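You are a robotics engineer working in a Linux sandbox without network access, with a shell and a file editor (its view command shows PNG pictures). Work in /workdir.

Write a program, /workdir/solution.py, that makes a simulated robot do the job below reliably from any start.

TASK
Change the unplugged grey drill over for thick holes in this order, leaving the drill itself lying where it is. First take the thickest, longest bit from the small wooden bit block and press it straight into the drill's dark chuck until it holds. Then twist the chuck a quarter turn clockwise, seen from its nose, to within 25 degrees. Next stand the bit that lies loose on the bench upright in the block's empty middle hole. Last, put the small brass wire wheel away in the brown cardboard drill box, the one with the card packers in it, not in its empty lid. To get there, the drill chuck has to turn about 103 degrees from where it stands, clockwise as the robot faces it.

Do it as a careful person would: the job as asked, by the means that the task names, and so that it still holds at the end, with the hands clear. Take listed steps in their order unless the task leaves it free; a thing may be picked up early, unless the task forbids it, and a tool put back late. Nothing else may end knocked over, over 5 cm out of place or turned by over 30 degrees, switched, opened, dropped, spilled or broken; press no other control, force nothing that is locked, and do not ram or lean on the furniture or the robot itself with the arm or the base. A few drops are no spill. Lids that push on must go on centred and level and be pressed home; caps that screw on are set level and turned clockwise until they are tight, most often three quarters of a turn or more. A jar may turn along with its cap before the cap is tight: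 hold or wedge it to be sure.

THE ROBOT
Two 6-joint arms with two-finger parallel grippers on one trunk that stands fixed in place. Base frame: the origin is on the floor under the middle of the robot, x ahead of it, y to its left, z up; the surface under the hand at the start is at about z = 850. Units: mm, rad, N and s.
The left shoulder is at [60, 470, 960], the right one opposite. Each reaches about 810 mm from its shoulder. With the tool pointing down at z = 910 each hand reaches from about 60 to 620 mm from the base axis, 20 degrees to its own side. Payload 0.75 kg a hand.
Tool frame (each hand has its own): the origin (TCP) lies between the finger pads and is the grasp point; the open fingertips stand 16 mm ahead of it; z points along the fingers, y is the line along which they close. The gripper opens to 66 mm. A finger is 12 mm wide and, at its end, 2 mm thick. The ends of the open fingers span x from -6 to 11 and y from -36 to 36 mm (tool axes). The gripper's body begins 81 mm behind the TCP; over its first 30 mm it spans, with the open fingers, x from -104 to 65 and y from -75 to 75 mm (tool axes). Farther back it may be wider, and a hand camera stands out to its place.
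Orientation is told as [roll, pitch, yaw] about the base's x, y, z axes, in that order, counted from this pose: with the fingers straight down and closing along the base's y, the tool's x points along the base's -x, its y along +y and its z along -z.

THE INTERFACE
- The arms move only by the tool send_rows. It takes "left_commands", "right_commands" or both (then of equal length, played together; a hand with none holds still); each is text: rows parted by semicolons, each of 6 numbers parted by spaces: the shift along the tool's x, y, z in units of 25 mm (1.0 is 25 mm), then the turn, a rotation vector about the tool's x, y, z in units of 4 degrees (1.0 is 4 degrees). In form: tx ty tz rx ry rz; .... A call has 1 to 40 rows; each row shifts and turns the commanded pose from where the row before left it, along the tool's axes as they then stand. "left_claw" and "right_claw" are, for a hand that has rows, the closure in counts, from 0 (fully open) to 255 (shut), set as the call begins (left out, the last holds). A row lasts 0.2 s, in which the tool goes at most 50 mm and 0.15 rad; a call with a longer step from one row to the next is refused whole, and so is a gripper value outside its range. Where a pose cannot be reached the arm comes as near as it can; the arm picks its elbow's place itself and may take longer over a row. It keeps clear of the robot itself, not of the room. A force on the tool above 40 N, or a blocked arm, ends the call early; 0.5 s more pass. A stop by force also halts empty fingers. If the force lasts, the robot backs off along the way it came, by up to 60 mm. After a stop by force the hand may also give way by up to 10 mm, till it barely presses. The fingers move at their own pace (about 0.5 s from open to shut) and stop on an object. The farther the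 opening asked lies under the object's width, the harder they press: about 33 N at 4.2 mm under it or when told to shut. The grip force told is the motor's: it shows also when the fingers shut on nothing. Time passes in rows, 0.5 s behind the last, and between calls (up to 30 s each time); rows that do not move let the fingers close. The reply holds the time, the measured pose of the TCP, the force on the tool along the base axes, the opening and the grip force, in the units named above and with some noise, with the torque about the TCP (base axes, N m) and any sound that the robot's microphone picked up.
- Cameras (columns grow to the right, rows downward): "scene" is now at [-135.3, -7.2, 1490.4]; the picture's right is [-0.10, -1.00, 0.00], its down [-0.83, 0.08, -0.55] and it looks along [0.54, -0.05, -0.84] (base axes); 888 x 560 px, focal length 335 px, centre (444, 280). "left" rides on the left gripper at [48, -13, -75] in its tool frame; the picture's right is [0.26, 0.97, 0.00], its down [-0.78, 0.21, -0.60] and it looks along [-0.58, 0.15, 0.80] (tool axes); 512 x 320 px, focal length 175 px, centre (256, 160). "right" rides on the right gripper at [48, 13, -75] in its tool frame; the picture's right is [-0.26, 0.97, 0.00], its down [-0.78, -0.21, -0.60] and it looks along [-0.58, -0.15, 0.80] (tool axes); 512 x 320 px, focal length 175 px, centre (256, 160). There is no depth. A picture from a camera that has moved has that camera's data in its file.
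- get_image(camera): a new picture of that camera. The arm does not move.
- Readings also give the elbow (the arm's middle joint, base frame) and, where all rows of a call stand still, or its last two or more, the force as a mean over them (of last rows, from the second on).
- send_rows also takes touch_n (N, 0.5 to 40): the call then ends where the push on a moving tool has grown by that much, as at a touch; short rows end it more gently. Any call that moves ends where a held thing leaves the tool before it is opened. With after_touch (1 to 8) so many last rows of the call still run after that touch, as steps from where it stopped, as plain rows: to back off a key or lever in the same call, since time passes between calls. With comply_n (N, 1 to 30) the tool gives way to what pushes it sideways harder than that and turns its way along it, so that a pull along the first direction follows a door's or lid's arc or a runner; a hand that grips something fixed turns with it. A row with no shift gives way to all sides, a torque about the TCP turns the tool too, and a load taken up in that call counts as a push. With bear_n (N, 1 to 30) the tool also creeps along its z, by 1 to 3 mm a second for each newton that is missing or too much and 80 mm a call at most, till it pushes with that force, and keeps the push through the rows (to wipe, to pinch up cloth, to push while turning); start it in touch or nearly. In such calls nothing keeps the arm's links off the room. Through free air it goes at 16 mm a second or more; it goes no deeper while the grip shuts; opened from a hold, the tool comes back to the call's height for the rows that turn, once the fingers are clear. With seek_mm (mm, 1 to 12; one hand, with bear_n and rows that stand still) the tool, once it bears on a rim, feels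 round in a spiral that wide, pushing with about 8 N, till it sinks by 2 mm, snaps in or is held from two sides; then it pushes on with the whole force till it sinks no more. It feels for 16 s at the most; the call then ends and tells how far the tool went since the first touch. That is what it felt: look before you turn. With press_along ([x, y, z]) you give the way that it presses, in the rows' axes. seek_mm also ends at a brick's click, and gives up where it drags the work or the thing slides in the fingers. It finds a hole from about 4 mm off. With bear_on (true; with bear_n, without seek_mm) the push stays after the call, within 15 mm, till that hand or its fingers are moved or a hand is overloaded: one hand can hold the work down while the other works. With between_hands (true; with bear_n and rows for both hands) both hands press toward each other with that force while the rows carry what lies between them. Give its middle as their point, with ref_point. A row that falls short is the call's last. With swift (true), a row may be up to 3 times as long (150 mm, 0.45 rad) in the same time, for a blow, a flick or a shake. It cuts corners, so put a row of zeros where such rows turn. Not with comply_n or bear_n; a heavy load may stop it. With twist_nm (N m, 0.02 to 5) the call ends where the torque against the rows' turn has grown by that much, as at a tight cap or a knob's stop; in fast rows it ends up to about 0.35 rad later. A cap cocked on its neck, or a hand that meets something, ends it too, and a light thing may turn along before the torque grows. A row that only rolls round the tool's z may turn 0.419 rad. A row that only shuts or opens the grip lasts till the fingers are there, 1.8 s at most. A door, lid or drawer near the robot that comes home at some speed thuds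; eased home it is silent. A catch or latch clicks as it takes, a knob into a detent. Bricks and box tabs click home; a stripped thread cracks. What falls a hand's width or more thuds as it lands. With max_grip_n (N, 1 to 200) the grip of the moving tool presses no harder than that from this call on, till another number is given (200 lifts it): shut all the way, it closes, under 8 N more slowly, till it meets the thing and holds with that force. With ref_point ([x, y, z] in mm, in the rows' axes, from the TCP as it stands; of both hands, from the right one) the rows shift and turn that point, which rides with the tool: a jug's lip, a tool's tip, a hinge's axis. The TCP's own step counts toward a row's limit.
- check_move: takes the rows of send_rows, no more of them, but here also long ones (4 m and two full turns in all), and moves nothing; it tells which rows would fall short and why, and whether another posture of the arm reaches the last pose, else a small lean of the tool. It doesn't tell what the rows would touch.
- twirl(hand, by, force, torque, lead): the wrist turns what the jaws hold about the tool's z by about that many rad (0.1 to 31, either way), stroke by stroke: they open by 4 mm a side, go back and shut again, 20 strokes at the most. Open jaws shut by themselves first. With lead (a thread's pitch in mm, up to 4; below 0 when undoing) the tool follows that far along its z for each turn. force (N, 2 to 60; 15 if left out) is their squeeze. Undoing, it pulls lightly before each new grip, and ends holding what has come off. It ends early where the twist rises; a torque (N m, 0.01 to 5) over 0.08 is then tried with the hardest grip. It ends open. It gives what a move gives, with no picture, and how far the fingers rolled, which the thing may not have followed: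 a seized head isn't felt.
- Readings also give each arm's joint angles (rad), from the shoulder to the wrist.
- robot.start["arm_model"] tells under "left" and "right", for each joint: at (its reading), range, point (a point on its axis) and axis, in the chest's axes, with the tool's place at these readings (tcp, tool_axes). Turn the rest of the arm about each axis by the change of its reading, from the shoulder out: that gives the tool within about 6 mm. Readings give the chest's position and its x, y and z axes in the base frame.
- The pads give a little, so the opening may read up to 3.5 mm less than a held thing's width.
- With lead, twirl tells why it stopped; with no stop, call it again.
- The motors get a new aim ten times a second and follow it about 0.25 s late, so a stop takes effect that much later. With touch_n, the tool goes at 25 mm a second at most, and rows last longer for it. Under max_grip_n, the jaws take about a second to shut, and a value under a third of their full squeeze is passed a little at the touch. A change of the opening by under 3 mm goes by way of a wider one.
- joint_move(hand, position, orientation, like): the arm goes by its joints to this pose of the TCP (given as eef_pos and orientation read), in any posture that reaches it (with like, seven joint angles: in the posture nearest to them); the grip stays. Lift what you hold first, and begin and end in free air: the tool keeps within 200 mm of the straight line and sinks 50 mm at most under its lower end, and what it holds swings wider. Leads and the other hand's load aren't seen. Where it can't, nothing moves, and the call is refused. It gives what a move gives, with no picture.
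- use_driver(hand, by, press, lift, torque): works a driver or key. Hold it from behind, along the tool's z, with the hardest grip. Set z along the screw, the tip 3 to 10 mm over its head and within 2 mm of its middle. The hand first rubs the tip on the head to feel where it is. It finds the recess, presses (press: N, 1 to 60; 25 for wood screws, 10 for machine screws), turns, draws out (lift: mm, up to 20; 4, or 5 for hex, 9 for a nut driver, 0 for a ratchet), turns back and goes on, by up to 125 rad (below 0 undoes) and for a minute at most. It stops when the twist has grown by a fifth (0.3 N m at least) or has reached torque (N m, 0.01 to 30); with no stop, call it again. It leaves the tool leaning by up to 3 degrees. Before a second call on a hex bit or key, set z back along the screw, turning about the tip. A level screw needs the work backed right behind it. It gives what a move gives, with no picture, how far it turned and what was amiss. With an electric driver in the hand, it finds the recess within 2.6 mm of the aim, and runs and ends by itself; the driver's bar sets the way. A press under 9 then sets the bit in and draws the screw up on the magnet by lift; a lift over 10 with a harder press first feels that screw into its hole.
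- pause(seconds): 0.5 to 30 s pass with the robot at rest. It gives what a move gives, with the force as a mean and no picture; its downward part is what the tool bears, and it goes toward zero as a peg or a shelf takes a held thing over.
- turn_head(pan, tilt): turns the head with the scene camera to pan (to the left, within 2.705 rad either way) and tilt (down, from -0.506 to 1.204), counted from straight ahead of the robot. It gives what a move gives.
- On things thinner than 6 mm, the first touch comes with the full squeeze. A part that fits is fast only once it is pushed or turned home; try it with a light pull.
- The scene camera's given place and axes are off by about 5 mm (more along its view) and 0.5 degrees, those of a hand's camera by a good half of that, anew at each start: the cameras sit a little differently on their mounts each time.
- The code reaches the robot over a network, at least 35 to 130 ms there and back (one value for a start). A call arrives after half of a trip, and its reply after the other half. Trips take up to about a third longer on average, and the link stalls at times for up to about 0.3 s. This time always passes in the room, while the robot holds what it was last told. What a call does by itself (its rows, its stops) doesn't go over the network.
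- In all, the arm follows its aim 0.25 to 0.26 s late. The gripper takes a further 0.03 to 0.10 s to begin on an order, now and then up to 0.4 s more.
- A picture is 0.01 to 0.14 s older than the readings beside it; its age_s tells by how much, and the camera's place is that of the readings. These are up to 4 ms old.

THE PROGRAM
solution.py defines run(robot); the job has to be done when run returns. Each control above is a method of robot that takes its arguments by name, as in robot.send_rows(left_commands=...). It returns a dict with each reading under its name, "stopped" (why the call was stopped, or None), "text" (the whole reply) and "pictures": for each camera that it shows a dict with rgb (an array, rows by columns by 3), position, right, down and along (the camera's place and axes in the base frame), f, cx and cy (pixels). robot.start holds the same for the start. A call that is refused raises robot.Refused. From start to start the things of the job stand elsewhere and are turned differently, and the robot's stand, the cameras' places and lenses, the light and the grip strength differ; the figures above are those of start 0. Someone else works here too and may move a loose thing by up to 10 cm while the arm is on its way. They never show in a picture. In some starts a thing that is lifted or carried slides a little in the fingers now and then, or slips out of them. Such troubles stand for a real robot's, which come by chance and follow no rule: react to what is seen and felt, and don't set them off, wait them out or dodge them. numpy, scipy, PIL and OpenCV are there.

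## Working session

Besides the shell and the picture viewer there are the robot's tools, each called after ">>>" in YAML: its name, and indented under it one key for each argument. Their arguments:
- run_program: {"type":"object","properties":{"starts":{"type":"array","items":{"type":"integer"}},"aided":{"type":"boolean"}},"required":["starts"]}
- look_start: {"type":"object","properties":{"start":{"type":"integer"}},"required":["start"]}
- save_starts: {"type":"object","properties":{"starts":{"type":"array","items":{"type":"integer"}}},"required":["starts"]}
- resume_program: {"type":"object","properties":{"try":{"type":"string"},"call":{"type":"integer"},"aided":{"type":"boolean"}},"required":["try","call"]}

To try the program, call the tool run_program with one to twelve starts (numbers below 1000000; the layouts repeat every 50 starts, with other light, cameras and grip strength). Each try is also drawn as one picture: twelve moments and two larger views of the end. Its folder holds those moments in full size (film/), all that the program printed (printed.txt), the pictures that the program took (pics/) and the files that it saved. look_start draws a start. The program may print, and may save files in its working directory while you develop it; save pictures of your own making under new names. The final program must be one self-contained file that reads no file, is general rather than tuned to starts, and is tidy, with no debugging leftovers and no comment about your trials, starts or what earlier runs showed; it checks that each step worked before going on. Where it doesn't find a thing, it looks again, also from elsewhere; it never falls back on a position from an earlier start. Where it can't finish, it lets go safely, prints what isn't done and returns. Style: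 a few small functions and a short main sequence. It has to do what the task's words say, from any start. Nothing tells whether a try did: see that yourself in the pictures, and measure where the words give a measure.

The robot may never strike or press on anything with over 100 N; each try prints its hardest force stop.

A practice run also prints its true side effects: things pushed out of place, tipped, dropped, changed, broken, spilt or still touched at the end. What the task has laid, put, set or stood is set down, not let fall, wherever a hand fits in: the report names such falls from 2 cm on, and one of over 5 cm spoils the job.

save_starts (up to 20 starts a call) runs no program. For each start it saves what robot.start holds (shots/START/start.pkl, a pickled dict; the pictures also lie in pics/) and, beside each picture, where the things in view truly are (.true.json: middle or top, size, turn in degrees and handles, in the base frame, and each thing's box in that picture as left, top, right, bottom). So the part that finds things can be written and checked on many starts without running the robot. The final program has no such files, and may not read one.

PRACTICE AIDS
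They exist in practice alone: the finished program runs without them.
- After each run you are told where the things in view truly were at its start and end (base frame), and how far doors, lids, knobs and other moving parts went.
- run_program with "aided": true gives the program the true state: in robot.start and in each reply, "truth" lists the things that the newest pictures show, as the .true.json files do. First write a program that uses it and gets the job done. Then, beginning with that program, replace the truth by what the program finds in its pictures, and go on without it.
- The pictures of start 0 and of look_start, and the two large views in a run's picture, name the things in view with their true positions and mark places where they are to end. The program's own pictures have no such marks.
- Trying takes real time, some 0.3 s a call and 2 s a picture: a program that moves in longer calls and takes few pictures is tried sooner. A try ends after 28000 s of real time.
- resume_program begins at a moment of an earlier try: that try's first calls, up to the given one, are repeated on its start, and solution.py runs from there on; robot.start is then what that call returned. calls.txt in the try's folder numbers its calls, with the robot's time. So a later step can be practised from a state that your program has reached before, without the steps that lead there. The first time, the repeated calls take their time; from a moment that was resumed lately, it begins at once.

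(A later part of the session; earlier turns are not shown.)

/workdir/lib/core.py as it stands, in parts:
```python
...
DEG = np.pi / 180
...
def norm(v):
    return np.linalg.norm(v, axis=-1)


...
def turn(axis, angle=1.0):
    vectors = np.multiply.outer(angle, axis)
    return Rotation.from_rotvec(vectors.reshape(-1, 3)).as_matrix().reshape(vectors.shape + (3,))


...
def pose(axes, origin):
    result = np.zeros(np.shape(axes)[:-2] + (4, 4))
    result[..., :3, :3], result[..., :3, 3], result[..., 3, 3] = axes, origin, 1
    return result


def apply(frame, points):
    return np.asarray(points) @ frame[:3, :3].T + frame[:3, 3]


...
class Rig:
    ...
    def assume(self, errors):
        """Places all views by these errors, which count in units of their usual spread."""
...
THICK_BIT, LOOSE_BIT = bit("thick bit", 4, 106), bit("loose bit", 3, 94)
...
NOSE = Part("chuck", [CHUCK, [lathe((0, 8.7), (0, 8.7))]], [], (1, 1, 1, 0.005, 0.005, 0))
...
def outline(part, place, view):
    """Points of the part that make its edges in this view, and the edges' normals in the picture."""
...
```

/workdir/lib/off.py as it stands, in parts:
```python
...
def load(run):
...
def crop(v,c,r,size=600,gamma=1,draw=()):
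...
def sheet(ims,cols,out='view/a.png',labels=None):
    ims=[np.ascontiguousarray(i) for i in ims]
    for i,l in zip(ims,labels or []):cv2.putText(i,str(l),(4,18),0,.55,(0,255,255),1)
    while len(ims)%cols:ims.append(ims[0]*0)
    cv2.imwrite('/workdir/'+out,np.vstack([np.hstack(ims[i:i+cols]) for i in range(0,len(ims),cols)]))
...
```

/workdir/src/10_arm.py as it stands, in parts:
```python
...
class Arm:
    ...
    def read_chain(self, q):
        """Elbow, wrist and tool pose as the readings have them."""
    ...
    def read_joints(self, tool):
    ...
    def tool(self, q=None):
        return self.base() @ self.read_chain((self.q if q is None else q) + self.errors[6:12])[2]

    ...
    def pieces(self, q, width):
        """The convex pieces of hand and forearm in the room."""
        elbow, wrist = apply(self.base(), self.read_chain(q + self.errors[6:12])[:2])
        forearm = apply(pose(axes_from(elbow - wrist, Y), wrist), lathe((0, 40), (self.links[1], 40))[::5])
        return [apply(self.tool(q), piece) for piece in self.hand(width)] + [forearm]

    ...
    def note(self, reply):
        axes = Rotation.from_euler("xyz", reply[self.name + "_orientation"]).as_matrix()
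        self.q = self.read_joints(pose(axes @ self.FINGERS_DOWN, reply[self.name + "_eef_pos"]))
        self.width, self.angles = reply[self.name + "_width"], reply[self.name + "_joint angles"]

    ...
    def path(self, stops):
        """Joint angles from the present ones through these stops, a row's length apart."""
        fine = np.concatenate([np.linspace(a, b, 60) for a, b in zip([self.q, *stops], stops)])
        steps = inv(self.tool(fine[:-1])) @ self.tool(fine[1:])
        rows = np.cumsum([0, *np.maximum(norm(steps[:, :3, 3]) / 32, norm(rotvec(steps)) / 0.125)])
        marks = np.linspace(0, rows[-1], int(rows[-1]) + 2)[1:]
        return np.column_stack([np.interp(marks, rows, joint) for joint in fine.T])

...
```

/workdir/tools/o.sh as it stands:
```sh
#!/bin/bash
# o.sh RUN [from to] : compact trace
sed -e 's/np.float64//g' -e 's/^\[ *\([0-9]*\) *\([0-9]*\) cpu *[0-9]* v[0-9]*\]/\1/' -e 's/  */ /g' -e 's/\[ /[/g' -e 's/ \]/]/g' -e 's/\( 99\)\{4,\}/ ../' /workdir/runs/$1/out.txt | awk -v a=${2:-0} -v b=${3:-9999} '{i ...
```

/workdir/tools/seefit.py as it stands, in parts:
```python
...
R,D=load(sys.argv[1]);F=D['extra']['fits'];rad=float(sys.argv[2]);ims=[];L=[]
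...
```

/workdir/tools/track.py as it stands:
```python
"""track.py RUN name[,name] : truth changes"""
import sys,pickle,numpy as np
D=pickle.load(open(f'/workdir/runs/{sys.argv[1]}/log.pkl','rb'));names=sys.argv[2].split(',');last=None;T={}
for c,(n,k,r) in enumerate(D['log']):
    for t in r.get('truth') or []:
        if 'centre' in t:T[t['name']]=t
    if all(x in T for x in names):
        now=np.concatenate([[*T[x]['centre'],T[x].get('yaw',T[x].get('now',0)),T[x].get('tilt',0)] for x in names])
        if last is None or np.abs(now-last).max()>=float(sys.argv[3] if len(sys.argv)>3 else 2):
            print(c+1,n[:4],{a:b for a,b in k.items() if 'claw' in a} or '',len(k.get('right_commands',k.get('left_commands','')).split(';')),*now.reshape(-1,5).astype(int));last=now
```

```bash
cd /workdir && cat tools/seefit.py; cat > tools/seepress.py <<'E'
"""seepress.py RUN:nth ... : side view and own view at the close look, then last press view"""
import sys;sys.path.insert(0,'/workdir/lib')
from off import *
ims=[];L=[]
for arg in sys.argv[1:]:
  run,k,*m=arg.split(':');R,D=load(run);F=D['extra']['fits'];a=R.right;S={s[0]:s for s in D['states']}
  i=[i for i,f in enumerate(F) if f['part']=='chuck'][int(k)];C,H=F[i]['result'],F[i+1]['result'];R.assume(S[F[i]['call']][3])
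  ids=F[i]['ids'];ids=ids+[ids[-1]+int(x) for x in m]
  for j in ids:
    v=R.views[j];B=a.tool(v.hands[a][0])@H
    ims.append(crop(v,C[:3,3],20,400,.6,[(apply(C,outline(NOSE,C,v)[0]),(0,255,0)),(apply(B,outline(THICK_BIT,B,v)[0]),(0,0,255))]));L.append(f'{run} v{j}')
sheet(ims,len(ids),labels=L)
E
python3 tools/seepress.py 023_start15:0:2:4 023_start15:2:2:4 023_start26:0:4:7 023_start5:0:2:4
```

```text
"""seefit.py RUN R fit[:view][@x,y,z] ... : crops with outlines of logged fits"""
import sys;sys.path.insert(0,'/workdir/lib')
from off import *
R,D=load(sys.argv[1]);F=D['extra']['fits'];rad=float(sys.argv[2]);ims=[];L=[]
P={p.name:p for p in(THICK_BIT,LOOSE_BIT,DRILL,NOSE,BLOCK,WHEEL,BOX)}
for a in sys.argv[3:]:
    raw=a.endswith('r');a=a.rstrip('r')
    a,_,c=a.partition('@');k,_,w=a.partition(':');f=F[int(k)];c=np.array(c.split(','),float) if c else np.zeros(3)
    for j in ([int(w)] if w else range(len(f['ids']))):
        v=copy(R.views[f['ids'][j]]);v.free=R.views[f['ids'][j]].free;v.pose=f['poses'][j];p=P[f['part']]
        ims.append(crop(v,apply(f['result'],c),rad,450,.6,[] if raw else [(apply(f['result'],outline(p,f['result'],v)[0]),(0,255,0))]));L.append(f'{k} v{f["ids"][j]} c{clearness(p,f["result"],[v]):.2f}')
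sheet(ims,min(3,len(ims)),labels=L)
```

View /workdir/view/a.png

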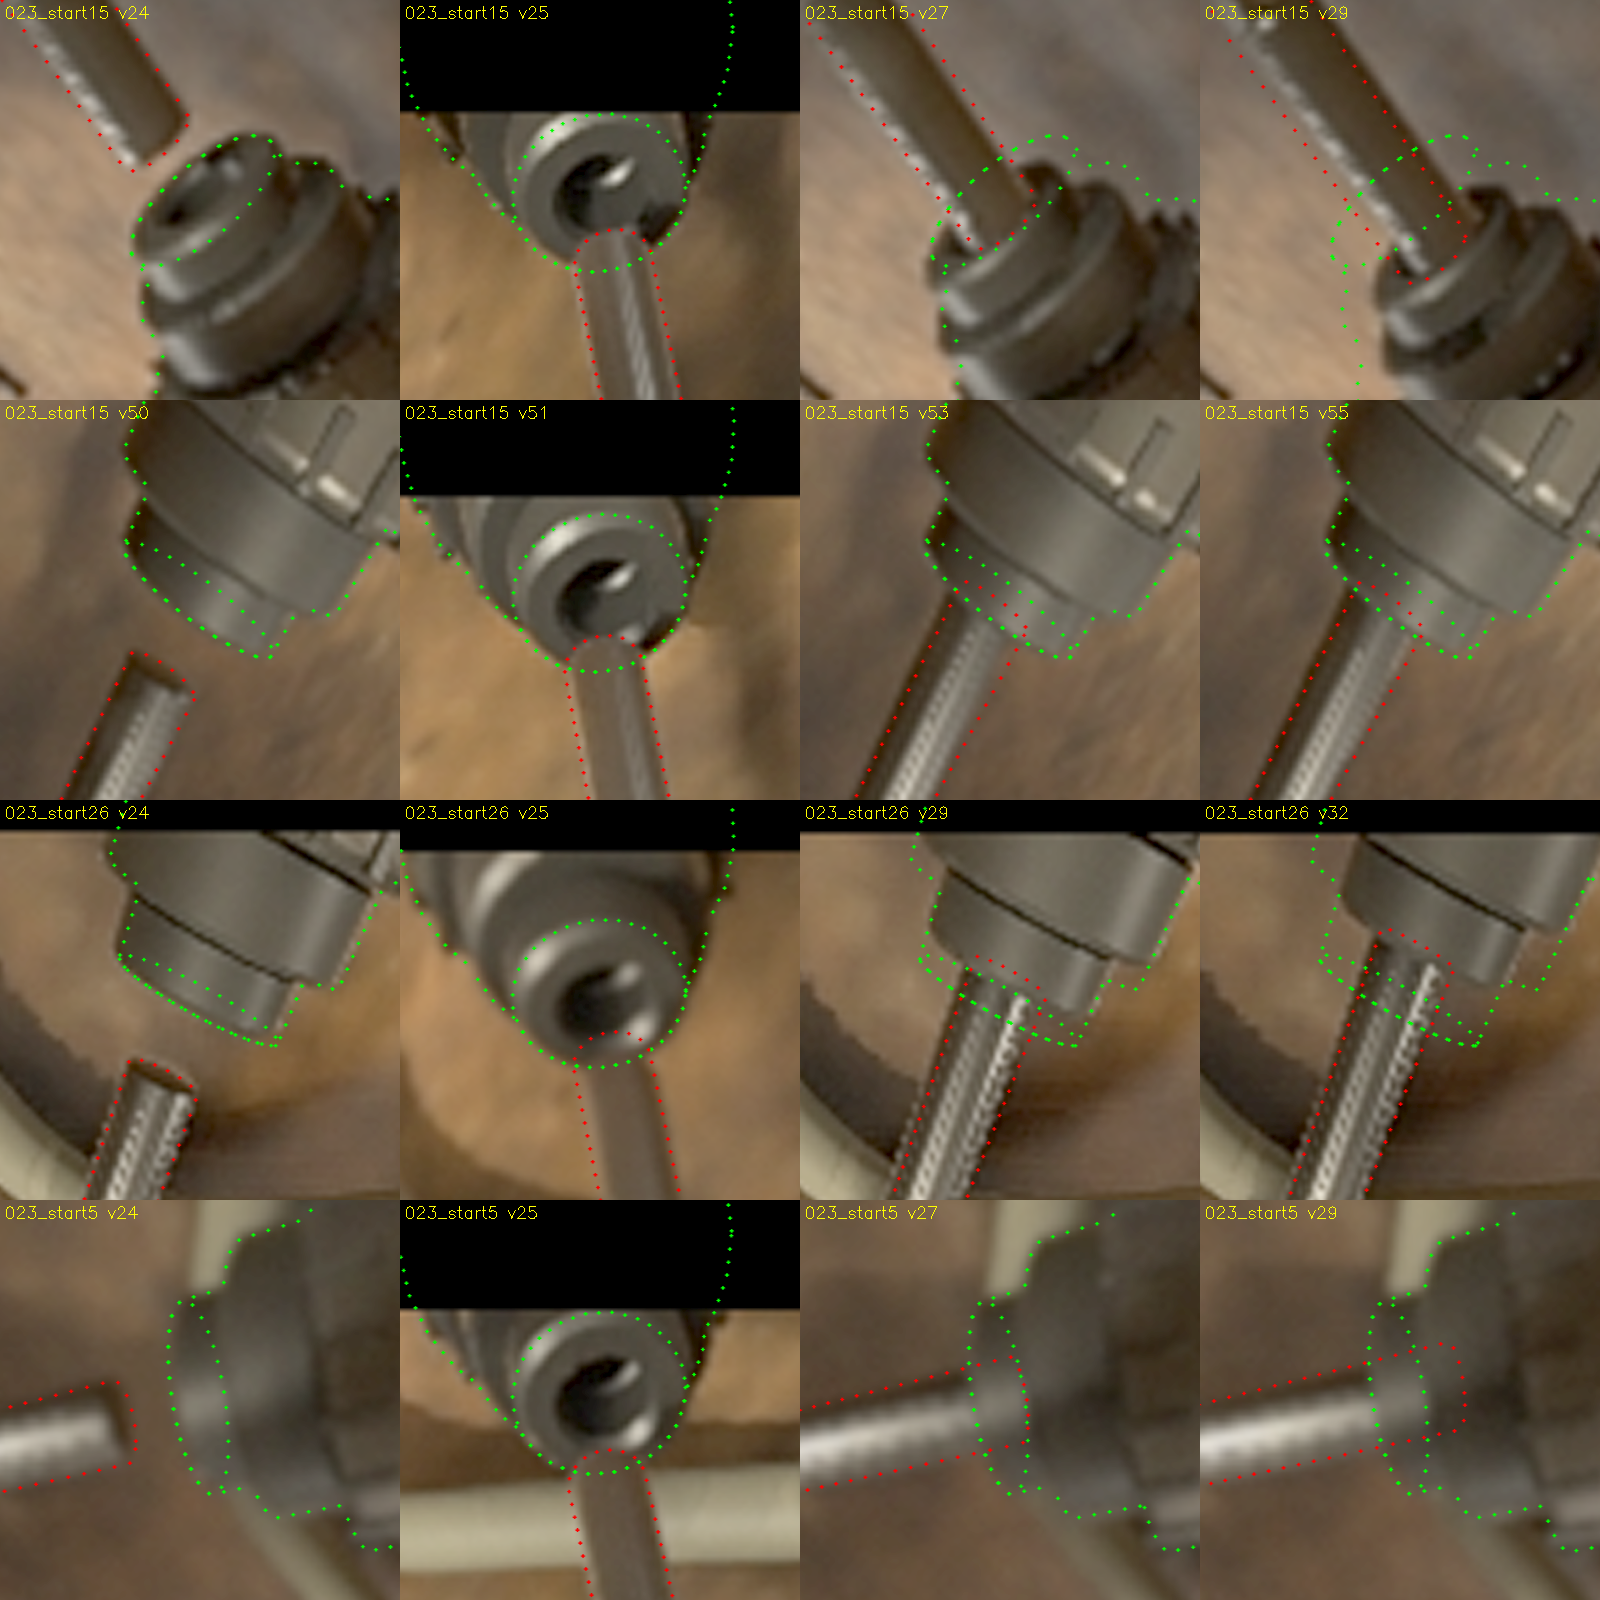

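```bash
cd /workdir && cat > /tmp/p2.py <<'E'
import sys;sys.path.insert(0,'/workdir/lib')
from off import *
np.set_printoptions(precision=1)
for arg in sys.argv[1:]:
    run,k=arg.split(':');R,D=load(run);F=D['extra']['fits'];a=R.right;S={s[0]:s for s in D['states']};print(arg)
    i=[i for i,f in enumerate(F) if f['part']=='chuck'][int(k)];f=F[i];C,H=f['result'],F[i+1]['result']
    for c in range(f['call'],len(D['log'])):
            n,k,r=D['log'][c]
            if n=='get_image':continue
            if 'right_claw' in k or 'left_commands' in k or ';' in k.get('right_commands',''):break
            a.note(r);R.assume(S[f['call']][3]);T=inv(C)@a.tool()@H;R.assume(S[c][3]);p2=(inv(C)@a.tool()@H)[:3,3]
            print(c+1,n[:4],'%.1f'%r['time'],T[:3,3],'recal',p2-T[:3,3],'ang',T[:2,2]/DEG,r['right_force'])
E
python3 /tmp/p2.py 023_start15:0 023_start15:2 023_start15:4 023_start16:0
```

```text
023_start15:0
93 join 163.2 [-0.8  1.  -0.9] recal [0. 0. 0.] ang [0.6 0.5] [1.4, 21.6, -5.8]
94 join 164.0 [-0.5  1.  -0.7] recal [0. 0. 0.] ang [0.6 0.5] [1.4, 17.5, -7.3]
95 join 164.7 [ 2.2 -0.  -1.1] recal [0. 0. 0.] ang [0.4 0.2] [3.4, 28.8, -5.8]
96 join 165.5 [-2.6  0.5 -1.7] recal [0. 0. 0.] ang [ 0.3 -0.1] [-1.9, -1.4, 4.3]
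97 join 166.3 [ 1.3 -0.1 -1. ] recal [0. 0. 0.] ang [ 0.3 -0. ] [1.8, 12.0, -7.6]
98 join 167.1 [-2.2  0.4 -1.7] recal [0. 0. 0.] ang [ 0.3 -0.2] [-0.9, 0.8, 4.5]
99 join 167.9 [ 0.9  0.  -0.8] recal [0. 0. 0.] ang [ 0.3 -0. ] [0.9, 6.0, -8.8]
100 join 168.7 [-1.2  0.4 -1.3] recal [0. 0. 0.] ang [ 0.2 -0. ] [0.9, 1.2, 5.7]
101 join 169.5 [ 1.5 -0.2 -0.9] recal [0. 0. 0.] ang [ 0.2 -0. ] [0.7, 13.5, -7.4]
102 join 170.3 [-2.4  0.4 -1.6] recal [0. 0. 0.] ang [0.1 0. ] [-0.1, 4.8, 4.9]
103 join 171.2 [ 0.5  0.3 -0.9] recal [0. 0. 0.] ang [ 0.2 -0. ] [0.2, 9.8, -8.2]
104 join 172.0 [-1.2  0.1 -0.4] recal [0. 0. 0.] ang [ 0.3 -0.1] [-2.5, -15.3, 3.2]
105 paus 173.0 [-2.1 -0.1  0.4] recal [0. 0. 0.] ang [ 0.3 -0.1] [-2.5, -14.3, 3.5]
107 join 174.1 [-0.   0.5  1.6] recal [0. 0. 0.] ang [0.2 0.3] [-1.0, 12.1, -9.0]
108 paus 175.2 [0.6 0.6 1.8] recal [0. 0. 0.] ang [0.2 0.3] [-1.9, 10.7, -8.3]
110 join 176.2 [0.6 0.1 1.7] recal [0. 0. 0.] ang [0.2 0.3] [-1.5, 15.8, 1.5]
111 paus 177.3 [0.1 0.1 1.9] recal [0. 0. 0.] ang [0.3 0.1] [-1.9, 18.0, 1.9]
113 join 178.4 [-0.  -0.2  2.5] recal [0. 0. 0.] ang [ 0.4 -0.1] [-7.1, -3.0, 0.0]
114 paus 179.4 [ 0.6 -0.2  6.5] recal [0. 0. 0.] ang [0.6 0.2] [-5.7, -3.4, 0.3]
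023_start15:2
208 join 323.9 [-0.7  1.  -1.3] recal [0. 0. 0.] ang [-0.3  0.4] [-2.3, -10.5, 1.4]
209 join 324.7 [-0.   0.1 -1.2] recal [0. 0. 0.] ang [-0.3  0.3] [-4.4, -11.0, -2.5]
210 join 325.5 [-1.3 -0.3 -1.2] recal [0. 0. 0.] ang [-0.3  0.1] [-5.5, -20.9, 3.1]
211 paus 326.5 [-1.5 -0.5 -1.1] recal [0. 0. 0.] ang [-0.3  0.1] [-5.7, -18.8, 3.1]
213 join 327.9 [-1.1  0.5 -1.2] recal [0. 0. 0.] ang [-0.3  0.1] [-3.0, 2.3, -10.2]
214 paus 328.9 [-0.6  0.8 -1. ] recal [0. 0. 0.] ang [-0.3  0.2] [-2.9, 3.3, -8.5]
216 join 330.1 [-0.   0.3 -1. ] recal [0. 0. 0.] ang [-0.2  0.3] [-8.6, -12.6, -1.9]
217 paus 331.1 [ 0.2  0.3 -1.2] recal [0. 0. 0.] ang [-0.2  0.3] [-8.3, -12.4, -0.9]
219 join 332.3 [-0.1  0.  -1.2] recal [0. 0. 0.] ang [-0.2  0.3] [-12.4, -18.1, 1.6]
220 paus 333.3 [-0.4 -0.3 -1. ] recal [0. 0. 0.] ang [-0.3  0.2] [-12.2, -16.9, 2.6]
023_start15:4
294 join 441.8 [-1.   0.4 -1. ] recal [0. 0. 0.] ang [-0.   0.5] [1.3, 24.0, -1.1]
295 join 442.6 [ 0.2 -0.3 -0.8] recal [0. 0. 0.] ang [0.1 0.4] [-0.3, -5.0, -9.0]
296 join 443.4 [ 0.8 -0.8 -1. ] recal [0. 0. 0.] ang [0.1 0.3] [-1.7, 4.4, 1.6]
297 paus 444.4 [ 0.5 -0.8 -1. ] recal [0. 0. 0.] ang [0.  0.2] [-1.3, 2.1, 1.7]
299 join 445.6 [-0.2 -0.8 -1.2] recal [0. 0. 0.] ang [0.  0.1] [-1.8, 14.5, 2.1]
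300 paus 446.6 [-0.5 -0.5 -1.1] recal [0. 0. 0.] ang [0.  0.2] [-2.1, 13.1, 2.9]
302 join 447.9 [-0.1  0.  -0.7] recal [0. 0. 0.] ang [0.1 0.2] [-6.6, -7.1, -9.2]
303 paus 448.9 [ 0.3  0.  -0.8] recal [0. 0. 0.] ang [-0.1  0.2] [-7.8, -5.6, -8.6]
305 join 450.1 [ 0.8  0.  -0.8] recal [0. 0. 0.] ang [-0.1  0.2] [-12.8, -21.9, 1.4]
306 paus 451.2 [ 0.7  0.  -0.8] recal [0. 0. 0.] ang [-0.1  0.2] [-11.3, -11.3, 2.7]
023_start16:0
96 join 186.2 [-0.1  0.3 -1.7] recal [0. 0. 0.] ang [-0.1  0.3] [-0.3, 0.8, 1.8]
97 join 187.0 [-0.2 -0.9 -1.2] recal [0. 0. 0.] ang [-0.1  0.2] [-1.0, 0.6, 1.3]
98 join 187.8 [-0.1  1.2 -0.7] recal [0. 0. 0.] ang [0.  0.3] [2.4, 12.5, -6.3]
99 join 188.7 [-1.   0.3 -0.9] recal [0. 0. 0.] ang [0.1 0. ] [-2.1, -15.3, 2.9]
100 join 189.6 [-0.1  1.1 -0.6] recal [0. 0. 0.] ang [0.4 0.2] [1.3, -2.8, -8.2]
101 join 190.4 [-1.5 -0.2 -1.2] recal [0. 0. 0.] ang [ 0.3 -0.2] [-2.1, -14.8, 2.3]
102 join 191.3 [-0.4 -0.2 -1.4] recal [0. 0. 0.] ang [ 0.2 -0.2] [1.8, 16.0, -7.4]
103 join 192.2 [ 0.  -0.8 -0.8] recal [0. 0. 0.] ang [ 0.1 -0.1] [-0.2, 15.9, -3.6]
104 paus 193.3 [-0.1 -0.4  1.1] recal [0. 0. 0.] ang [ 0.2 -0. ] [0.7, 14.7, -4.9]
106 join 194.6 [-0.2  1.   3. ] recal [0. 0. 0.] ang [0.4 0.1] [2.0, 23.7, -7.2]
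107 paus 195.7 [-0.4  1.4  3.1] recal [0. 0. 0.] ang [0.3 0.2] [1.5, 15.6, -6.4]
109 join 197.1 [-0.   1.3  3.2] recal [0. 0. 0.] ang [0.2 0.1] [-6.3, -14.3, -0.4]
110 paus 198.2 [0.2 0.7 3.6] recal [0. 0. 0.] ang [0.3 0.1] [-5.5, -12.4, 1.0]
112 join 199.4 [-0.1  0.1  4. ] recal [0. 0. 0.] ang [ 0.4 -0.1] [-8.3, -15.8, 1.8]
113 paus 200.5 [-0.2 -0.1  4.3] recal [0. 0. 0.] ang [ 0.4 -0.1] [-8.8, -16.3, 3.4]
115 join 201.8 [-0.3 -0.   4.5] recal [0. 0. 0.] ang [ 0.5 -0.1] [-7.1, -5.3, -5.1]
116 paus 202.9 [-0.5  0.7  6.5] recal [0. 0. 0.] ang [0.4 0.2] [-6.2, -3.4, -4.6]
```

```bash
cd /workdir && for s in 22 2 19 18 26 15; do echo == $s; tools/o.sh 023_start$s | grep -B1 "drill is no longer" | grep fit; done; tools/o.sh 023_start22 50 90 | grep -E "drill|choose"
```

```text
== 22
86 fit#12 drill [342.8 -9.5 874.1] d [0.2 -0.9 0.] c 0.48 [0.54 0.43 0.41 0.] err [-5.7 4. 0.8]
104 fit#16 drill [342.9 -9.6 874.4] d [-0.3 -0.9 0.4] c 0.47 [0.47 0.55 0.42 0.] err [-5.6 3.9 1.1]
122 fit#20 drill [343. -9.6 873.9] d [-0.4 -1.1 0.1] c 0.48 [0.49 0.51 0.44 0.] err [-5.5 4. 0.6]
140 fit#24 drill [343.2 -9.6 873.8] d [0.7 -1.1 0.7] c 0.51 [0.55 0.56 0.38 0.] err [-5.3 3.9 0.6]
158 fit#28 drill [343. -9.8 873.8] d [0.8 -1.5 0.3] c 0.50 [0.55 0.56 0.37 0.] err [-5.5 3.8 0.6]
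176 fit#32 drill [343.1 -9.6 874.] d [1.1 -1.1 0.8] c 0.53 [0.59 0.55 0.43 0.] err [-5.4 3.9 0.7]
== 2
83 fit#12 drill [358. -19. 883.2] d [0.7 -1. -0.3] c 0.84 [1.07 0.61 0.68 0.] err [-2. -0.1 0.2]
101 fit#16 drill [357.9 -19. 883.5] d [0.3 -0.2 0.4] c 0.93 [1.23 0.71 0.69 0.] err [-2.1 -0.1 0.4]
== 19
84 fit#12 drill [347.7 -14.5 874.] d [0.6 -1.2 0.1] c 0.61 [0.62 0.47 0.61 0.] err [-0.8 -1.1 0.7]
== 18
311 fit#48 drill [355.7 30.9 885.4] d [-1.1 1. 0.4] c 0.85 [0.98 0.37 0.78 0.] err [-4.3 -0.3 1.3]
== 26
143 fit#29 drill [360.2 32.7 882.3] d [0.5 0.1 0.3] c 0.20 [0.5 -0.14 0.11 0.02] err [-29.8 10.7 -1.9]
161 fit#33 drill [361.7 30.9 879.7] d [-0.2 0.1 0.4] c 0.18 [0.47 -0.13 0.15 -0.13] err [-28.3 8.9 -4.4]
179 fit#37 drill [358.8 31.6 876.8] d [0.6 -0.1 -1.3] c 0.18 [0.39 -0.14 0.14 0.01] err [-31.2 9.8 -7.]
197 fit#41 drill [359.2 30.1 878.] d [0.2 -0.7 -1.3] c 0.26 [0.4 -0.13 0.19 0.] err [-30.8 8.4 -5.8]
215 fit#45 drill [363.7 29.8 867.6] d [-2.4 -0.3 -0.3] c 0.17 [0.51 -0.14 0.06 0.03] err [-26.3 8. -16.4]
== 15
134 fit#23 drill [358.3 35.4 874.] d [-1.3 0.8 -0.1] c 0.61 [0.68 0.48 0.54 0.] err [0.1 1.7 0.6]
50 fit#0 drill [342.8 -9.2 873.9] d [0. 0. 0.] c 0.53 [0.58 0.55 0.58 0.59] err [-5.7 4.2 0.6]
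50 fit#4 drill box [609.7 263.2 925.6] d [0. 0. 0.] c 0.39 [0.56 0.14 0.35 0.22] err [-9.2 3.7 1.6]
60 choose take right clear [22 21 45 45 95 99 70 99] q [0.27 0.82 1.03 0.82 1.5 -1.9]
75 fit#9 drill [342.5 -10.3 873.9] d [-0. 1.1 0.1] c 0.54 [0.54] err [-6. 3.3 0.6]
76 choose insert_thick_bit right clear [3 3 26 26 49 16 99 81 3] q [1.38 1.02 0.94 -0.84 1.41 -1.21] 0.0
86 fit#12 drill [342.8 -9.5 874.1] d [0.2 -0.9 0.] c 0.48 [0.54 0.43 0.41 0.] err [-5.7 4. 0.8]
Trying to press the thick bit into the chuck: the drill is no longer where it was
88 let go left drill [374 -23 877] 12.8 electric [485 -29 892] -21.0 9 twisted 0.0
```

```bash
cd /workdir && tools/o.sh 023_start18 50 300 | cut -c1-125 | grep -v "let go"; python3 tools/track.py 023_start18 "thick drill bit,drill bit block" | head -30
```

```text
50 fit#0 drill [367.4 28.5 883.4] d [0. 0. 0.] c 0.47 [0.34 0.4 0.35 0.46] err [7.4 -2.5 0.4]
50 fit#1 bit block [409.5 -77.2 880.7] d [0. 0. 0.] c 0.52 [0.43 0.44 0.46 0.51] err [-4.5 -1.2 0.7]
50 fit#2 loose bit [358.1 -181.2 853.] d [-0. 0. 0.] c 0.65 [0.62 0.55 0.62 0.61] err [-4.9 -0.7 0.1]
50 fit#3 wire wheel [252.7 242.3 894.1] d [0. -0. 0.] c 0.79 [0.4 0.29 0.37 0.] err [-4.5 -0.5 0.2]
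50 fit#4 drill box [613.6 307.5 925.3] d [0. 0. 0.] c 0.48 [0.47 0. 0.3 0.15] err [-5.2 -2.2 1.3]
60 fit#5 bit block [409.4 -77.2 880.6] d [-0.1 0. -0.1] c 0.44 [0.46 0.39 0.47] err [-4.5 -1.2 0.6]
60 fit#6 thick bit [450.3 -67.6 858.7] d [-0.1 -0. -0.] c 0.22 [0.17 0.19 0.27] err [-4.8 -1.4 0.7]
60 fit#7 thick bit [368.2 -86.8 858.7] d [0.4 0. -0.2] c 0.02 [-0.01 0.04 0.04] err [-88.1 -19.8 0.7]
63 search thick bit nothing of 6
113 fit#8 thick bit [386.6 108.5 854.5] d [-0. 0. -0.] c 0.44 [0.16 0. 0.28 0.] err [-99.3 132.4 -56.4]
119 fit#9 thick bit [381.2 106.3 854.6] d [0.2 -3.1 -4.9] c 0.25 [0.37 0.13] err [-103.4 129.3 -56.3]
119 fit#10 thick bit [522. 137. 853.9] d [0. -0. 0.] c 0.35 [0.38 0.] err [14.2 198.9 -57.1]
119 fit#11 thick bit [522.3 136.7 853.8] d [-0. 0.4 0.3] c 0.34 [0.38 0.01] err [14.5 198.9 -57.2]
119 fit#12 thick bit [311.6 2.6 903.4] d [0. 0. -0.] c 0.52 [0. 0.52] err [-112.3 27.4 -15.2]
125 fit#13 thick bit [316.5 4.8 903.2] d [-0. 5.2 -1.2] c 0.15 [0.27 0.02] err [-110.2 27.6 -15.3]
Trying to press the thick bit into the chuck: the thick bit is nowhere to be seen
134 fit#14 bit block [409.4 -76.8 880.7] d [0. 0.3 0.1] c 0.45 [0.46 0.39 0.49] err [-4.6 -0.8 0.7]
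134 fit#15 thick bit [450.2 -67.2 858.7] d [-0. 0. -0.] c 0.22 [0.21 0.18 0.26] err [-5.1 -1.3 0.7]
134 fit#16 thick bit [368.4 -86.4 858.7] d [0.1 -0. -0.] c 0.06 [0.08 0.03 0.03] err [-87.3 -19.6 0.7]
140 fit#17 thick bit [317.5 4.7 903.1] d [0. 6. -1.9] c 0.09 [0.07 0.1] err [-108. 28.3 -15.4]
140 fit#18 thick bit [384.1 110.3 854.] d [0. 0. -0.] c 0.25 [0.35 0.04] err [-100.6 133.4 -56.9]
140 fit#19 thick bit [384. 110.2 854.1] d [0.1 -0.1 -0.2] c 0.26 [0.35 0.07] err [-100.9 133.4 -56.7]
140 fit#20 thick bit [271. -105.6 921.4] d [0. 0. 0.] c 0.50 [0. 0.5] err [-214.8 -73.3 -15.3]
146 fit#21 thick bit [268.5 -104.8 920.5] d [-0. -2.4 -1.4] c -0.05 [0.02 -0.11] err [-219.2 -70.6 -16.3]
149 search thick bit nothing of 6
199 fit#22 thick bit [386.2 107.9 854.5] d [0. 0. 0.] c 0.44 [0.17 0. 0.28 0.] err [-99.9 132. -56.4]
205 fit#23 thick bit [381.5 110.2 855.] d [0.5 -5.1 -0.9] c 0.16 [0.17 0.14] err [-101.9 132.4 -55.8]
205 fit#24 thick bit [485.6 139.9 854.] d [0. -0. -0.] c 0.25 [0.24 0.24] err [-20.9 194.6 -57.]
205 fit#25 thick bit [486.6 140.1 854.] d [-0. 0. 0.9] c 0.25 [0.25 0.25] err [-20. 194.9 -57.]
211 fit#26 thick bit [489. 134.1 853.8] d [-0.2 6.4 1.] c 0.11 [0.15 0.06] err [-17.7 189.3 -57.2]
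Trying to press the thick bit into the chuck: the thick bit is nowhere to be seen
222 fit#27 bit block [409.4 -77.1 880.8] d [-0. -0.3 0.1] c 0.43 [0.47 0.46 0.35] err [-4.6 -1.1 0.8]
222 fit#28 thick bit [450.3 -67.5 858.8] d [0. -0. -0.] c 0.23 [0.1 0.18 0.32] err [-4.9 -0.3 0.8]
222 fit#29 thick bit [368.5 -86.8 858.8] d [-0. -0.1 0.] c 0.05 [-0.03 0.05 0.07] err [-86.3 -22. 0.7]
222 choose take right clear [13 1 29 13 18 99 29 99] q [1.09 0.92 0.85 -0.91 1.4 1.75]
226 fit#30 thick bit [450.4 -67.7 858.6] d [0. 0.2 0.2] c 0.21 [0.1 0.18 0.31 0.19] err [-4.8 -0.4 0.6]
Trying to press the thick bit into the chuck: the thick bit is no longer where it was
237 fit#31 bit block [409.6 -77.1 881.3] d [0.2 0. 0.5] c 0.44 [0.42 0.47 0.42] err [-4.5 -1.1 1.3]
237 fit#32 thick bit [450.5 -67.7 859.2] d [0. 0. 0.] c 0.29 [0.36 0.19 0.25] err [-4.5 -0.6 1.2]
237 fit#33 thick bit [368.8 -86.1 859.4] d [-0.3 0.3 -0.] c 0.11 [0.19 0.04 0.05] err [-85.4 -17.3 1.3]
237 choose take right clear [9 2 25 18 24 99 21 99] q [1.08 1.06 0.6 -0.89 1.61 1.78]
241 fit#34 thick bit [450.7 -67.9 859.1] d [0.2 0.2 0.1] c 0.24 [0.36 0.18 0.25 0.18] err [-4.4 -1. 1.1]
244 settle right 2 [0.4 -0.2 0.2] 
245 grip right 8.7
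249 fit#35 drill [354.5 29.6 882.7] d [-0.7 -1.1 -12.9] c 0.86 [0.86] err [-5.5 -1.5 -1.3]
250 choose insert_thick_bit right clear [13 21 35 49 40 27 99 96 4] q [1.31 0.73 1.42 -1.04 0.65 -0.89] 0.44
 [call 251 send_rows stopped: stopped in row 7 (right hand): the held thing left the tool; the commanded pose is now the meas
Trying to press the thick bit into the chuck: the right arm was stopped (stopped in row 7 (right hand): the held thing left t
262 fit#36 bit block [405.9 -72.1 880.8] d [-2.4 5.7 -0.5] c 0.44 [0.47 0.35 0.47] err [-5.1 -0.1 0.8]
262 fit#37 thick bit [445.2 -56.8 858.8] d [0.1 0. 0.] c 0.24 [0.28 0.14 0.28] err [-4.1 -0.8 0.8]
262 fit#38 thick bit [367. -87.1 858.9] d [-0.3 0.1 -0.] c 0.04 [0.05 0.02 0.05] err [-81.9 -29.7 0.8]
262 choose take right clear [21 0 23 22 24 99 23 99] q [1.1 0.98 0.73 -0.89 1.47 1.73]
266 fit#39 thick bit [445.5 -56.9 858.1] d [0.3 0.2 0.7] c 0.23 [0.31 0.14 0.25 0.22] err [-4.1 -1.2 0.1]
269 settle right 2 [0.1 0.1 0.2] 
270 grip right 6.6
274 fit#40 drill [355.4 30.4 883.6] d [0.8 -0.8 0.9] c 0.92 [0.92] err [-4.6 -0.7 -0.5]
275 choose insert_thick_bit right clear [15 21 33 50 33 26 95 93 4] q [1.3 0.71 1.47 -1.15 0.58 -0.73] 0.52
285 fit#41 thick bit [50.3 -0.4 43.5] d [0.3 -0.4 6.9] c 0.54 [0.46 0.49 0.66] err [-5. -0.6 0.1]
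285 fit#42 thick bit [50.3 -0.4 43.6] d [0. -0.1 0.1] c 0.55 [0.46 0.49 0.67] err [-4.9 -0.5 0.1]
285 fit#43 drill [355.7 30.1 884.] d [0.4 0.3 0.3] c 0.72 [0.8 0.52 0.68 0.62] err [-4.3 -0.9 -0.]
287 settle right 1 [-0.1 0.9 1.] drill [411 -72 865] 21.0 0
293 fit#44 thick bit [55.5 -0.6 48.2] d [0. -0.1 7.] c 0.40 [0.4] err [3.3 -1.1 0.1]
Trying to press the thick bit into the chuck: the thick bit has slid in the fingers
300 fit#45 drill [355.4 31.8 886.5] d [2.6 -1.7 -0.3] c 1.02 [1.02] err [-4.6 0.6 2.3]
1 send  11 [455 -67 911  13   0] [414 -76 865  13   0]
245 send {'right_claw': 255} 3 [449 -60 911  29   6] [411 -71 865  21   0]
246 send  10 [449 -58 911  29   3] [411 -72 865  21   0]
251 send  33 [450 -56 911  28   0] [411 -72 865  21   0]
270 send {'right_claw': 255} 3 [450 -56 912  38   0] [411 -72 865  21   0]
271 send  10 [450 -56 947  39   1] [411 -72 865  21   0]
272 send  13 [450 -56 949  39   1] [411 -72 865  21   0]
275 send  14 [450 -56 951  39   1] [411 -72 865  21   0]
276 send  32 [290  31 903 -93  88] [411 -72 865  21   0]
286 send  4 [296  31 882 -91  90] [411 -72 865  21   0]
287 join  1 [300  31 883 -91  90] [411 -72 865  21   0]
296 send  6 [279  30 882 -91  90] [411 -72 865  21   0]
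297 send  5 [279  28 909 -91  90] [411 -72 865  21   0]
298 send  9 [279  29 911 -91  90] [411 -72 865  21   0]
301 send  26 [279  30 914 -91  90] [411 -72 865  21   0]
302 send  2 [282  34 906 -95  88] [411 -72 865  21   0]
315 send  7 [262  34 906 -95  88] [411 -72 865  21   0]
316 send  5 [260  33 934 -96  87] [411 -72 865  21   0]
317 send  15 [ 308 -225  969 -158   70] [411 -72 865  21   0]
318 send  13 [ 308 -227  875 -158   70] [411 -72 865  21   0]
319 join  1 [ 307 -227  870 -157   72] [411 -72 865  21   0]
320 join  1 [ 307 -227  869 -157   74] [411 -72 865  21   0]
322 send {'right_claw': 160} 3 [ 301 -228  854   30   90] [411 -72 865  21   0]
```

```bash
cd /workdir && tools/o.sh 023_start2 245 345 | cut -c1-125 | grep -v "let go"; python3 tools/track.py 023_start2 "wire wheel" | head -20; tools/o.sh 023_start19 170 215 | cut -c1-125
```

```text
245 settle right 2 [0.3 0.6 -0.1] drill [369 -375 865] 172.0 0
246 settle right 1 [0.2 -0.4 -0.3] drill [369 -375 865] 172.0 0
247 settle right 1 [0.4 -0. -0.1] drill [370 -376 865] 172.0 0
249 settle right 2 [-0.2 -0.6 -0.5] drill [372 -377 865] 172.0 0
251 settle right 2 [-0.1 0.1 -0.9] drill [372 -377 865] 172.0 0
252 settle right 0 [0.2 -1.1 0.4] drill [372 -377 865] 172.0 0
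253 settle right 0 [-0.6 -0.4 0.] drill [373 -376 865] 172.0 0
261 fit#43 bit block [371.4 -376.2 879.8] d [-3.4 0.9 -0.1] c 0.94 [0.99 0.84] err [-1.5 -0.2 -0.2]
261 fit#44 loose bit [371.4 -376.2 858.3] d [0. -0. -0.6] c 0.57 [0.56 0.55] err [-1.4 0.7 0.3]
262 DONE stand_loose_bit thick [320 -17 884] 89.0 90 drill [388 -19 884] -95.6 medium [373 -377 905] 107.0 0 drill [373 -376 
 [call 264 heard: thud]
 [call 265 heard: thud, thud, thud, thud]
269 fit#45 wire wheel [247.2 134.7 897.9] d [2.2 -6.5 4.2] c 0.08 [0.23 -0.05] err [-2.6 46.4 3.9]
269 fit#46 wire wheel [248.2 103. 870.] d [0. 0. -0.] c 0.28 [0.37 0.19] err [-2. -2.6 -13.4]
269 fit#47 wire wheel [248. 103. 870.] d [0. -0.2 -0.] c 0.28 [0.37 0.19] err [-2.2 -2.7 -13.4]
275 fit#48 wire wheel [245.3 102.4 870.3] d [0.6 -2.7 -0.4] c 0.23 [0.2 0.23] err [-5. -3.1 -13.4]
278 fit#49 wire wheel [227.6 83.6 894.2] d [0. 0. 0.] c 0.43 [0.43] err [-22.5 -4.5 0.2]
284 fit#50 wire wheel [222.8 83.2 889.2] d [-1.4 -4.6 -5.1] c 0.18 [0.16 0.2] err [-27.3 -4.9 -4.8]
284 fit#51 wire wheel [233.3 84.9 878.9] d [0. 0. 0.] c 0.45 [0.63 0.22] err [1.5 -3. -3.2]
284 fit#52 wire wheel [233.3 84.8 879.] d [0.1 -0.1 0.] c 0.47 [0.65 0.24] err [1.6 -2.8 -3.1]
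290 fit#53 wire wheel [230.9 88. 877.4] d [-2.4 3.2 1.5] c 0.25 [0.13 0.36] err [-0.7 0.6 -4.4]
290 choose take left clear [4 25 6 61 45 99 72 99] q [-1.33 0.3 1.82 0.55 0.75 -1.95]
294 fit#54 wire wheel [230.9 87.9 877.4] d [0. -0.1 -0.] c 0.21 [0.13 0.35 0.12] err [-0.7 0.5 -4.3]
Trying to put the wire wheel in the drill box: the wire wheel is no longer where it was
302 fit#55 wire wheel [231.6 88.9 879.3] d [2.1 0.9 0.] c 0.24 [0.14 0.33] err [0.1 2.4 -2.2]
302 choose take left clear [4 26 6 62 49 99 73 99] q [-1.34 0.31 1.8 0.57 0.8 -1.99]
306 fit#56 wire wheel [232.1 88.7 879.8] d [0.6 -0.2 -0.3] c 0.22 [0.16 0.32 0.16] err [0.6 2.2 -1.8]
Trying to put the wire wheel in the drill box: the wire wheel is no longer where it was
314 fit#57 wire wheel [228.3 87.4 878.3] d [-2.2 -1.3 2.8] c 0.20 [0.11 0.29] err [-3.3 0.2 -3.4]
314 fit#58 wire wheel [244.1 87.3 872.8] d [0. 0. 0.] c 0.29 [0.28 0.28] err [11.2 3.7 -10.6]
314 fit#59 wire wheel [244.1 87.3 873.] d [0.1 -0.1 0.1] c 0.29 [0.3 0.27] err [11.1 3.8 -10.5]
320 fit#60 wire wheel [242.9 85.9 870.] d [-3.3 -1.1 -0.1] c 0.24 [0.2 0.28] err [9.7 2.8 -13.7]
320 choose take left clear [1 7 4 48 45 99 99 99] q [-1.13 0.51 1.44 0. 1.19 -1.42]
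321 travel left clear [90 98 .. 31 8]
324 fit#61 wire wheel [242.8 86.1 870.] d [0. 0.3 -0.] c 0.21 [0.21 0.25 0.14] err [9.7 2.9 -13.6]
Trying to put the wire wheel in the drill box: the wire wheel is no longer where it was
332 fit#62 wire wheel [244.8 86.8 870.6] d [1.6 0.4 -1.5] c 0.21 [0.23 0.19] err [11.5 3.6 -13.3]
332 fit#63 wire wheel [248. 87.3 888.5] d [-0. 0. 0.] c 0.30 [0.34 0.24] err [-1.2 0.1 -5.5]
332 fit#64 wire wheel [248.1 87.3 888.7] d [-0. -0.1 0.2] c 0.30 [0.34 0.25] err [-0.7 0.3 -5.3]
338 fit#65 wire wheel [253.2 76.7 885.9] d [-9.9 6.5 -2.6] c 0.11 [0.19 0.02] err [4.3 -10.7 -8.1]
341 fit#66 wire wheel [227.6 83.5 894.3] d [0. 0. 0.] c 0.42 [0.42] err [-22.2 -4.6 0.3]
1 send  17 [249 142 874 158   0]
264 send  10 [ 249  137  904 -177   82]
265 paus  1 [ 250   88  874 -118  180]
170 let go right drill [378 -23 877] -52.9 electric [489 -23 891] -18.0 9 twisted 63.6
170 choose plan_stroke right clear [6 6 24 25 44 20 29 99] q [1.24 0.62 1.44 -0.87 0.86 -1.04] [-10 30 1] 0.57
174 fit#30 drill [351.5 -16.4 873.6] d [0. 0.1 0.1] c 0.80 [0.8] err [-0.9 -1.6 -0.6]
176 settle right 1 [0.1 -0.2 -0.2] 
177 grip right 32.8
180 let go right drill [378 -24 877] -85.8 electric [489 -23 891] -18.0 9 twisted 95.9
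187 fit#31 drill [351.3 -17.3 874.5] d [0.8 0.9 0.1] c 0.81 [0.79 0.78] err [-1.1 -2.4 0.2]
187 fit#32 thick bit [363.8 -21.2 875.9] d [0.1 -0.2 0.2] c 0.55 [0.58 0.49] err [-0.2 -1.7 0.3]
187 DONE twist_chuck thick [314 -3 870] -118.0 96 drill [378 -24 877] -85.8 medium [316 -230 853] -90.0 90 drill [437 -234 86
194 fit#33 loose bit [361.3 -231.7 852.9] d [-0.1 -0.2 0.1] c 0.68 [0.67 0.67] err [-1.7 -1.6 -0.1]
194 choose take right clear [-1 -1 25 25 53 29 98 88] q [1.15 0.15 2.17 -1.02 0.77 -1.31]
198 fit#34 loose bit [361.4 -231.7 853.] d [0. -0.1 0.1] c 0.43 [0.67 0.66 -0.1] err [-5.6 -98.6 -0.1]
Trying to stand the loose bit in the block's middle hole: the loose bit is no longer where it was
200 let go right drill [378 -24 877] -85.8 electric [489 -23 891] -18.0 9 twisted 95.9
206 fit#35 loose bit [360.5 -231.9 853.1] d [0.1 0.1 -0.8] c -0.11 [-0.09 -0.12] err [-6.5 -99.5 0.]
206 fit#36 loose bit [273.3 -138.5 853.] d [0. -0. -0.] c 0.62 [0.52 0.64] err [0. -0.6 0.]
206 fit#37 loose bit [273.4 -138. 853.] d [0. 0.4 -0.1] c 0.62 [0.52 0.63] err [0.1 -0.4 0.1]
212 fit#38 loose bit [274.3 -138.5 853.] d [-0. -0.6 -0.9] c 0.55 [0.51 0.57] err [1.1 -0.8 0.1]
212 choose take right clear [0 0 38 38 79 52 99 99] q [1.06 0.41 1.68 -0.39 0.88 -2.03]
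```

```bash
cd /workdir && cat > tools/rows.py <<'E'
"""rows.py RUN call x y z: distance of hand pieces from a point along the rows of a call"""
import sys;sys.path.insert(0,'/workdir/lib')
from off import *
R,D=load(sys.argv[1]);c=int(sys.argv[2])-1;p=np.array(sys.argv[3:6],float);S={s[0]:s for s in D['states']}
n,k,r=D['log'][c];i=0 if 'left_commands' in k else 1;a=R.arms[i];T=a.read_chain(S[c][1][i][1])[2]
print(a.name,[x[2]['time'] for x in D['log'][c-3:c+3] if 'time' in x[2]],r['text'][:300])
for x in k[a.name+'_commands'].split(';'):
    x=np.array(x.split(),float);T=T@pose(turn(x[3:]*4*DEG),x[:3]*25);q=a.read_joints(T)
    print(T[:3,3].round(),q,[int(norm(P-p).min()) for P in a.pieces(q,66)])
E
python3 tools/rows.py 023_start2 264 249 142 894; python3 tools/rows.py 022_start3 179 448 240 894; python3 tools/track.py 022_start3 "wire wheel" | tail
```

```text
left [489.6, 492.4, 493.5] time: 492.4
left_eef_pos: [288.7, 206.7, 963.9]
left_orientation: [-0.632, -0.201, -0.436]
left_force: [1.1, 0.1, 7.1]
left_ft_torque: [0.16, 0.26, -0.29]
left_width: 66.0
left_grip_force: 0.0
left_joint angles: [0.52, -0.119, 0.0, 2.185, 0.766, 0.976, -0.396]
left_elbow: [78.6, 458.1, 1265.3]
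right
[285. 171. 968.] [-0.58  0.15  1.93 -0.87  0.97  0.51] [71, 78, 112, 118, 159, 174, 159, 204, 253]
[280. 142. 975.] [-0.63  0.2   1.89 -0.95  0.98  0.61] [58, 88, 95, 117, 142, 166, 142, 190, 239]
[273. 113. 982.] [-0.68  0.25  1.84 -1.03  0.99  0.7 ] [62, 105, 82, 122, 125, 162, 124, 176, 225]
[264.  86. 989.] [-0.73  0.29  1.79 -1.11  1.    0.78] [74, 126, 77, 132, 108, 162, 108, 163, 211]
[253.  58. 996.] [-0.78  0.34  1.74 -1.19  1.02  0.85] [83, 145, 83, 145, 96, 166, 97, 154, 197]
[ 240.   32. 1003.] [-0.83  0.39  1.69 -1.27  1.03  0.9 ] [100, 161, 93, 159, 92, 174, 93, 148, 183]
[ 226.    5. 1008.] [-0.88  0.44  1.64 -1.34  1.03  0.95] [122, 179, 100, 170, 97, 184, 97, 144, 171]
[ 211.  -20. 1012.] [-0.94  0.49  1.59 -1.41  1.03  0.99] [146, 199, 113, 180, 108, 195, 106, 142, 160]
[ 195.  -46. 1013.] [-0.99  0.54  1.54 -1.49  1.01  1.03] [172, 219, 132, 193, 116, 202, 115, 144, 152]
[ 195.  -46. 1013.] [-0.99  0.54  1.54 -1.49  1.01  1.03] [172, 219, 132, 193, 116, 202, 115, 144, 152]
left [332.5, 333.6, 341.3, 342.4] time: 341.3
left_eef_pos: [388.4, 180.9, 931.2]
left_orientation: [-0.665, 0.517, 2.93]
left_force: [0.6, -2.2, 4.9]
left_ft_torque: [0.11, 0.11, 0.22]
left_width: 39.8
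left_grip_force: 0.0
left_joint angles: [1.049, 0.457, 0.0, 1.581, -0.787, 1.438, -1.874]
left_elbow: [153.9, 311.6, 1205.2]
right_
[361. 165. 962.] [-1.1   0.66  1.25  0.71  1.63  1.94] [117, 115, 156, 155, 199, 218, 199, 244, 282]
[351. 161. 977.] [-1.11  0.66  1.2   0.68  1.7   2.03] [132, 133, 172, 172, 216, 236, 214, 260, 298]
[364. 169. 968.] [-1.09  0.63  1.28  0.71  1.6   2.14] [118, 113, 158, 154, 200, 217, 200, 245, 283]
[370. 172. 969.] [-1.07  0.6   1.31  0.71  1.56  2.27] [114, 107, 155, 149, 197, 212, 197, 242, 279]
[375. 176. 970.] [-1.06  0.58  1.33  0.71  1.51  2.4 ] [111, 102, 152, 145, 193, 206, 194, 239, 276]
[380. 179. 970.] [-1.04  0.56  1.36  0.71  1.47  2.53] [108, 97, 150, 142, 190, 201, 191, 236, 272]
[384. 182. 971.] [-1.03  0.54  1.38  0.71  1.43  2.66] [105, 94, 147, 139, 188, 197, 189, 233, 270]
[389. 185. 972.] [-1.01  0.52  1.4   0.7   1.4   2.79] [102, 91, 144, 136, 185, 193, 187, 230, 267]
[393. 188. 973.] [-0.99  0.5   1.41  0.69  1.36  2.93] [98, 89, 141, 134, 182, 189, 185, 228, 265]
[397. 191. 974.] [-0.97  0.48  1.43  0.68  1.33  3.07] [95, 87, 138, 132, 180, 186, 184, 226, 264]
[401. 194. 975.] [-0.95  0.46  1.44  0.67  1.29 -3.07] [93, 86, 136, 131, 178, 183, 182, 225, 263]
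[405. 197. 976.] [-0.93  0.45  1.45  0.65  1.26 -2.92] [90, 85, 133, 130, 176, 181, 181, 223, 262]
[408. 199. 977.] [-0.91  0.43  1.46  0.62  1.24 -2.77] [87, 85, 131, 129, 175, 180, 180, 222, 262]
[411. 202. 979.] [-0.89  0.42  1.46  0.6   1.21 -2.62] [85, 85, 129, 129, 174, 179, 179, 221, 261]
[414. 205. 980.] [-0.87  0.41  1.47  0.56  1.19 -2.46] [84, 86, 128, 129, 174, 178, 179, 221, 262]
[417. 208. 982.] [-0.85  0.39  1.47  0.53  1.18 -2.3 ] [83, 86, 128, 130, 174, 178, 179, 221, 262]
[420. 211. 984.] [-0.82  0.39  1.46  0.49  1.17 -2.14] [83, 87, 128, 131, 174, 179, 179, 221, 261]
[422. 214. 986.] [-0.8   0.38  1.46  0.45  1.16 -1.98] [84, 88, 128, 132, 175, 180, 179, 222, 261]
[424. 217. 989.] [-0.77  0.37  1.45  0.41  1.16 -1.82] [85, 90, 129, 133, 176, 181, 180, 223, 261]
[426. 220. 991.] [-0.75  0.37  1.44  0.37  1.17 -1.65] [86, 91, 131, 135, 178, 183, 182, 225, 262]
[428. 223. 994.] [-0.72  0.37  1.42  0.32  1.18 -1.49] [89, 93, 134, 137, 180, 186, 184, 227, 264]
[430. 226. 997.] [-0.7   0.37  1.4   0.28  1.2  -1.32] [92, 95, 137, 139, 183, 189, 186, 230, 266]
[ 431.  230. 1000.] [-0.67  0.37  1.38  0.24  1.22 -1.16] [95, 97, 140, 141, 186, 192, 189, 233, 268]
[ 433.  233. 1004.] [-0.65  0.37  1.36  0.2   1.25 -1.  ] [100, 100, 144, 144, 190, 195, 193, 237, 271]
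[ 435.  237. 1008.] [-0.63  0.38  1.33  0.16  1.29 -0.84] [104, 103, 149, 148, 194, 199, 197, 241, 275]
[ 436.  241. 1013.] [-0.6   0.39  1.29  0.12  1.33 -0.69] [109, 107, 154, 152, 198, 203, 202, 245, 280]
[ 437.  245. 1018.] [-0.58  0.4   1.26  0.09  1.38 -0.54] [115, 111, 159, 156, 203, 208, 207, 250, 285]
[ 439.  249. 1023.] [-0.56  0.42  1.21  0.06  1.43 -0.39] [120, 116, 165, 161, 209, 212, 214, 255, 290]
[ 440.  253. 1029.] [-0.53  0.44  1.17  0.03  1.49 -0.25] [126, 122, 170, 167, 215, 217, 220, 260, 296]
[ 453.  259. 1019.] [-0.49  0.46  1.15 -0.01  1.47 -0.12] [120, 113, 164, 158, 207, 211, 210, 253, 287]
[478. 265. 995.] [-0.43  0.52  1.16 -0.06  1.39  0.  ] [106, 90, 147, 135, 184, 195, 185, 229, 267]
[478. 265. 995.] [-0.43  0.52  1.16 -0.06  1.39  0.  ] [106, 90, 147, 135, 184, 195, 185, 229, 267]
1 send  13 [451 239 874  22   0]
166 send  10 [448 240 913  22   0]
168 send {'left_claw': 0} 3 [448 240 874  22   0]
179 send  32 [454 368 891 -26 159]
180 paus  1 [456 411 874 -28 180]
```

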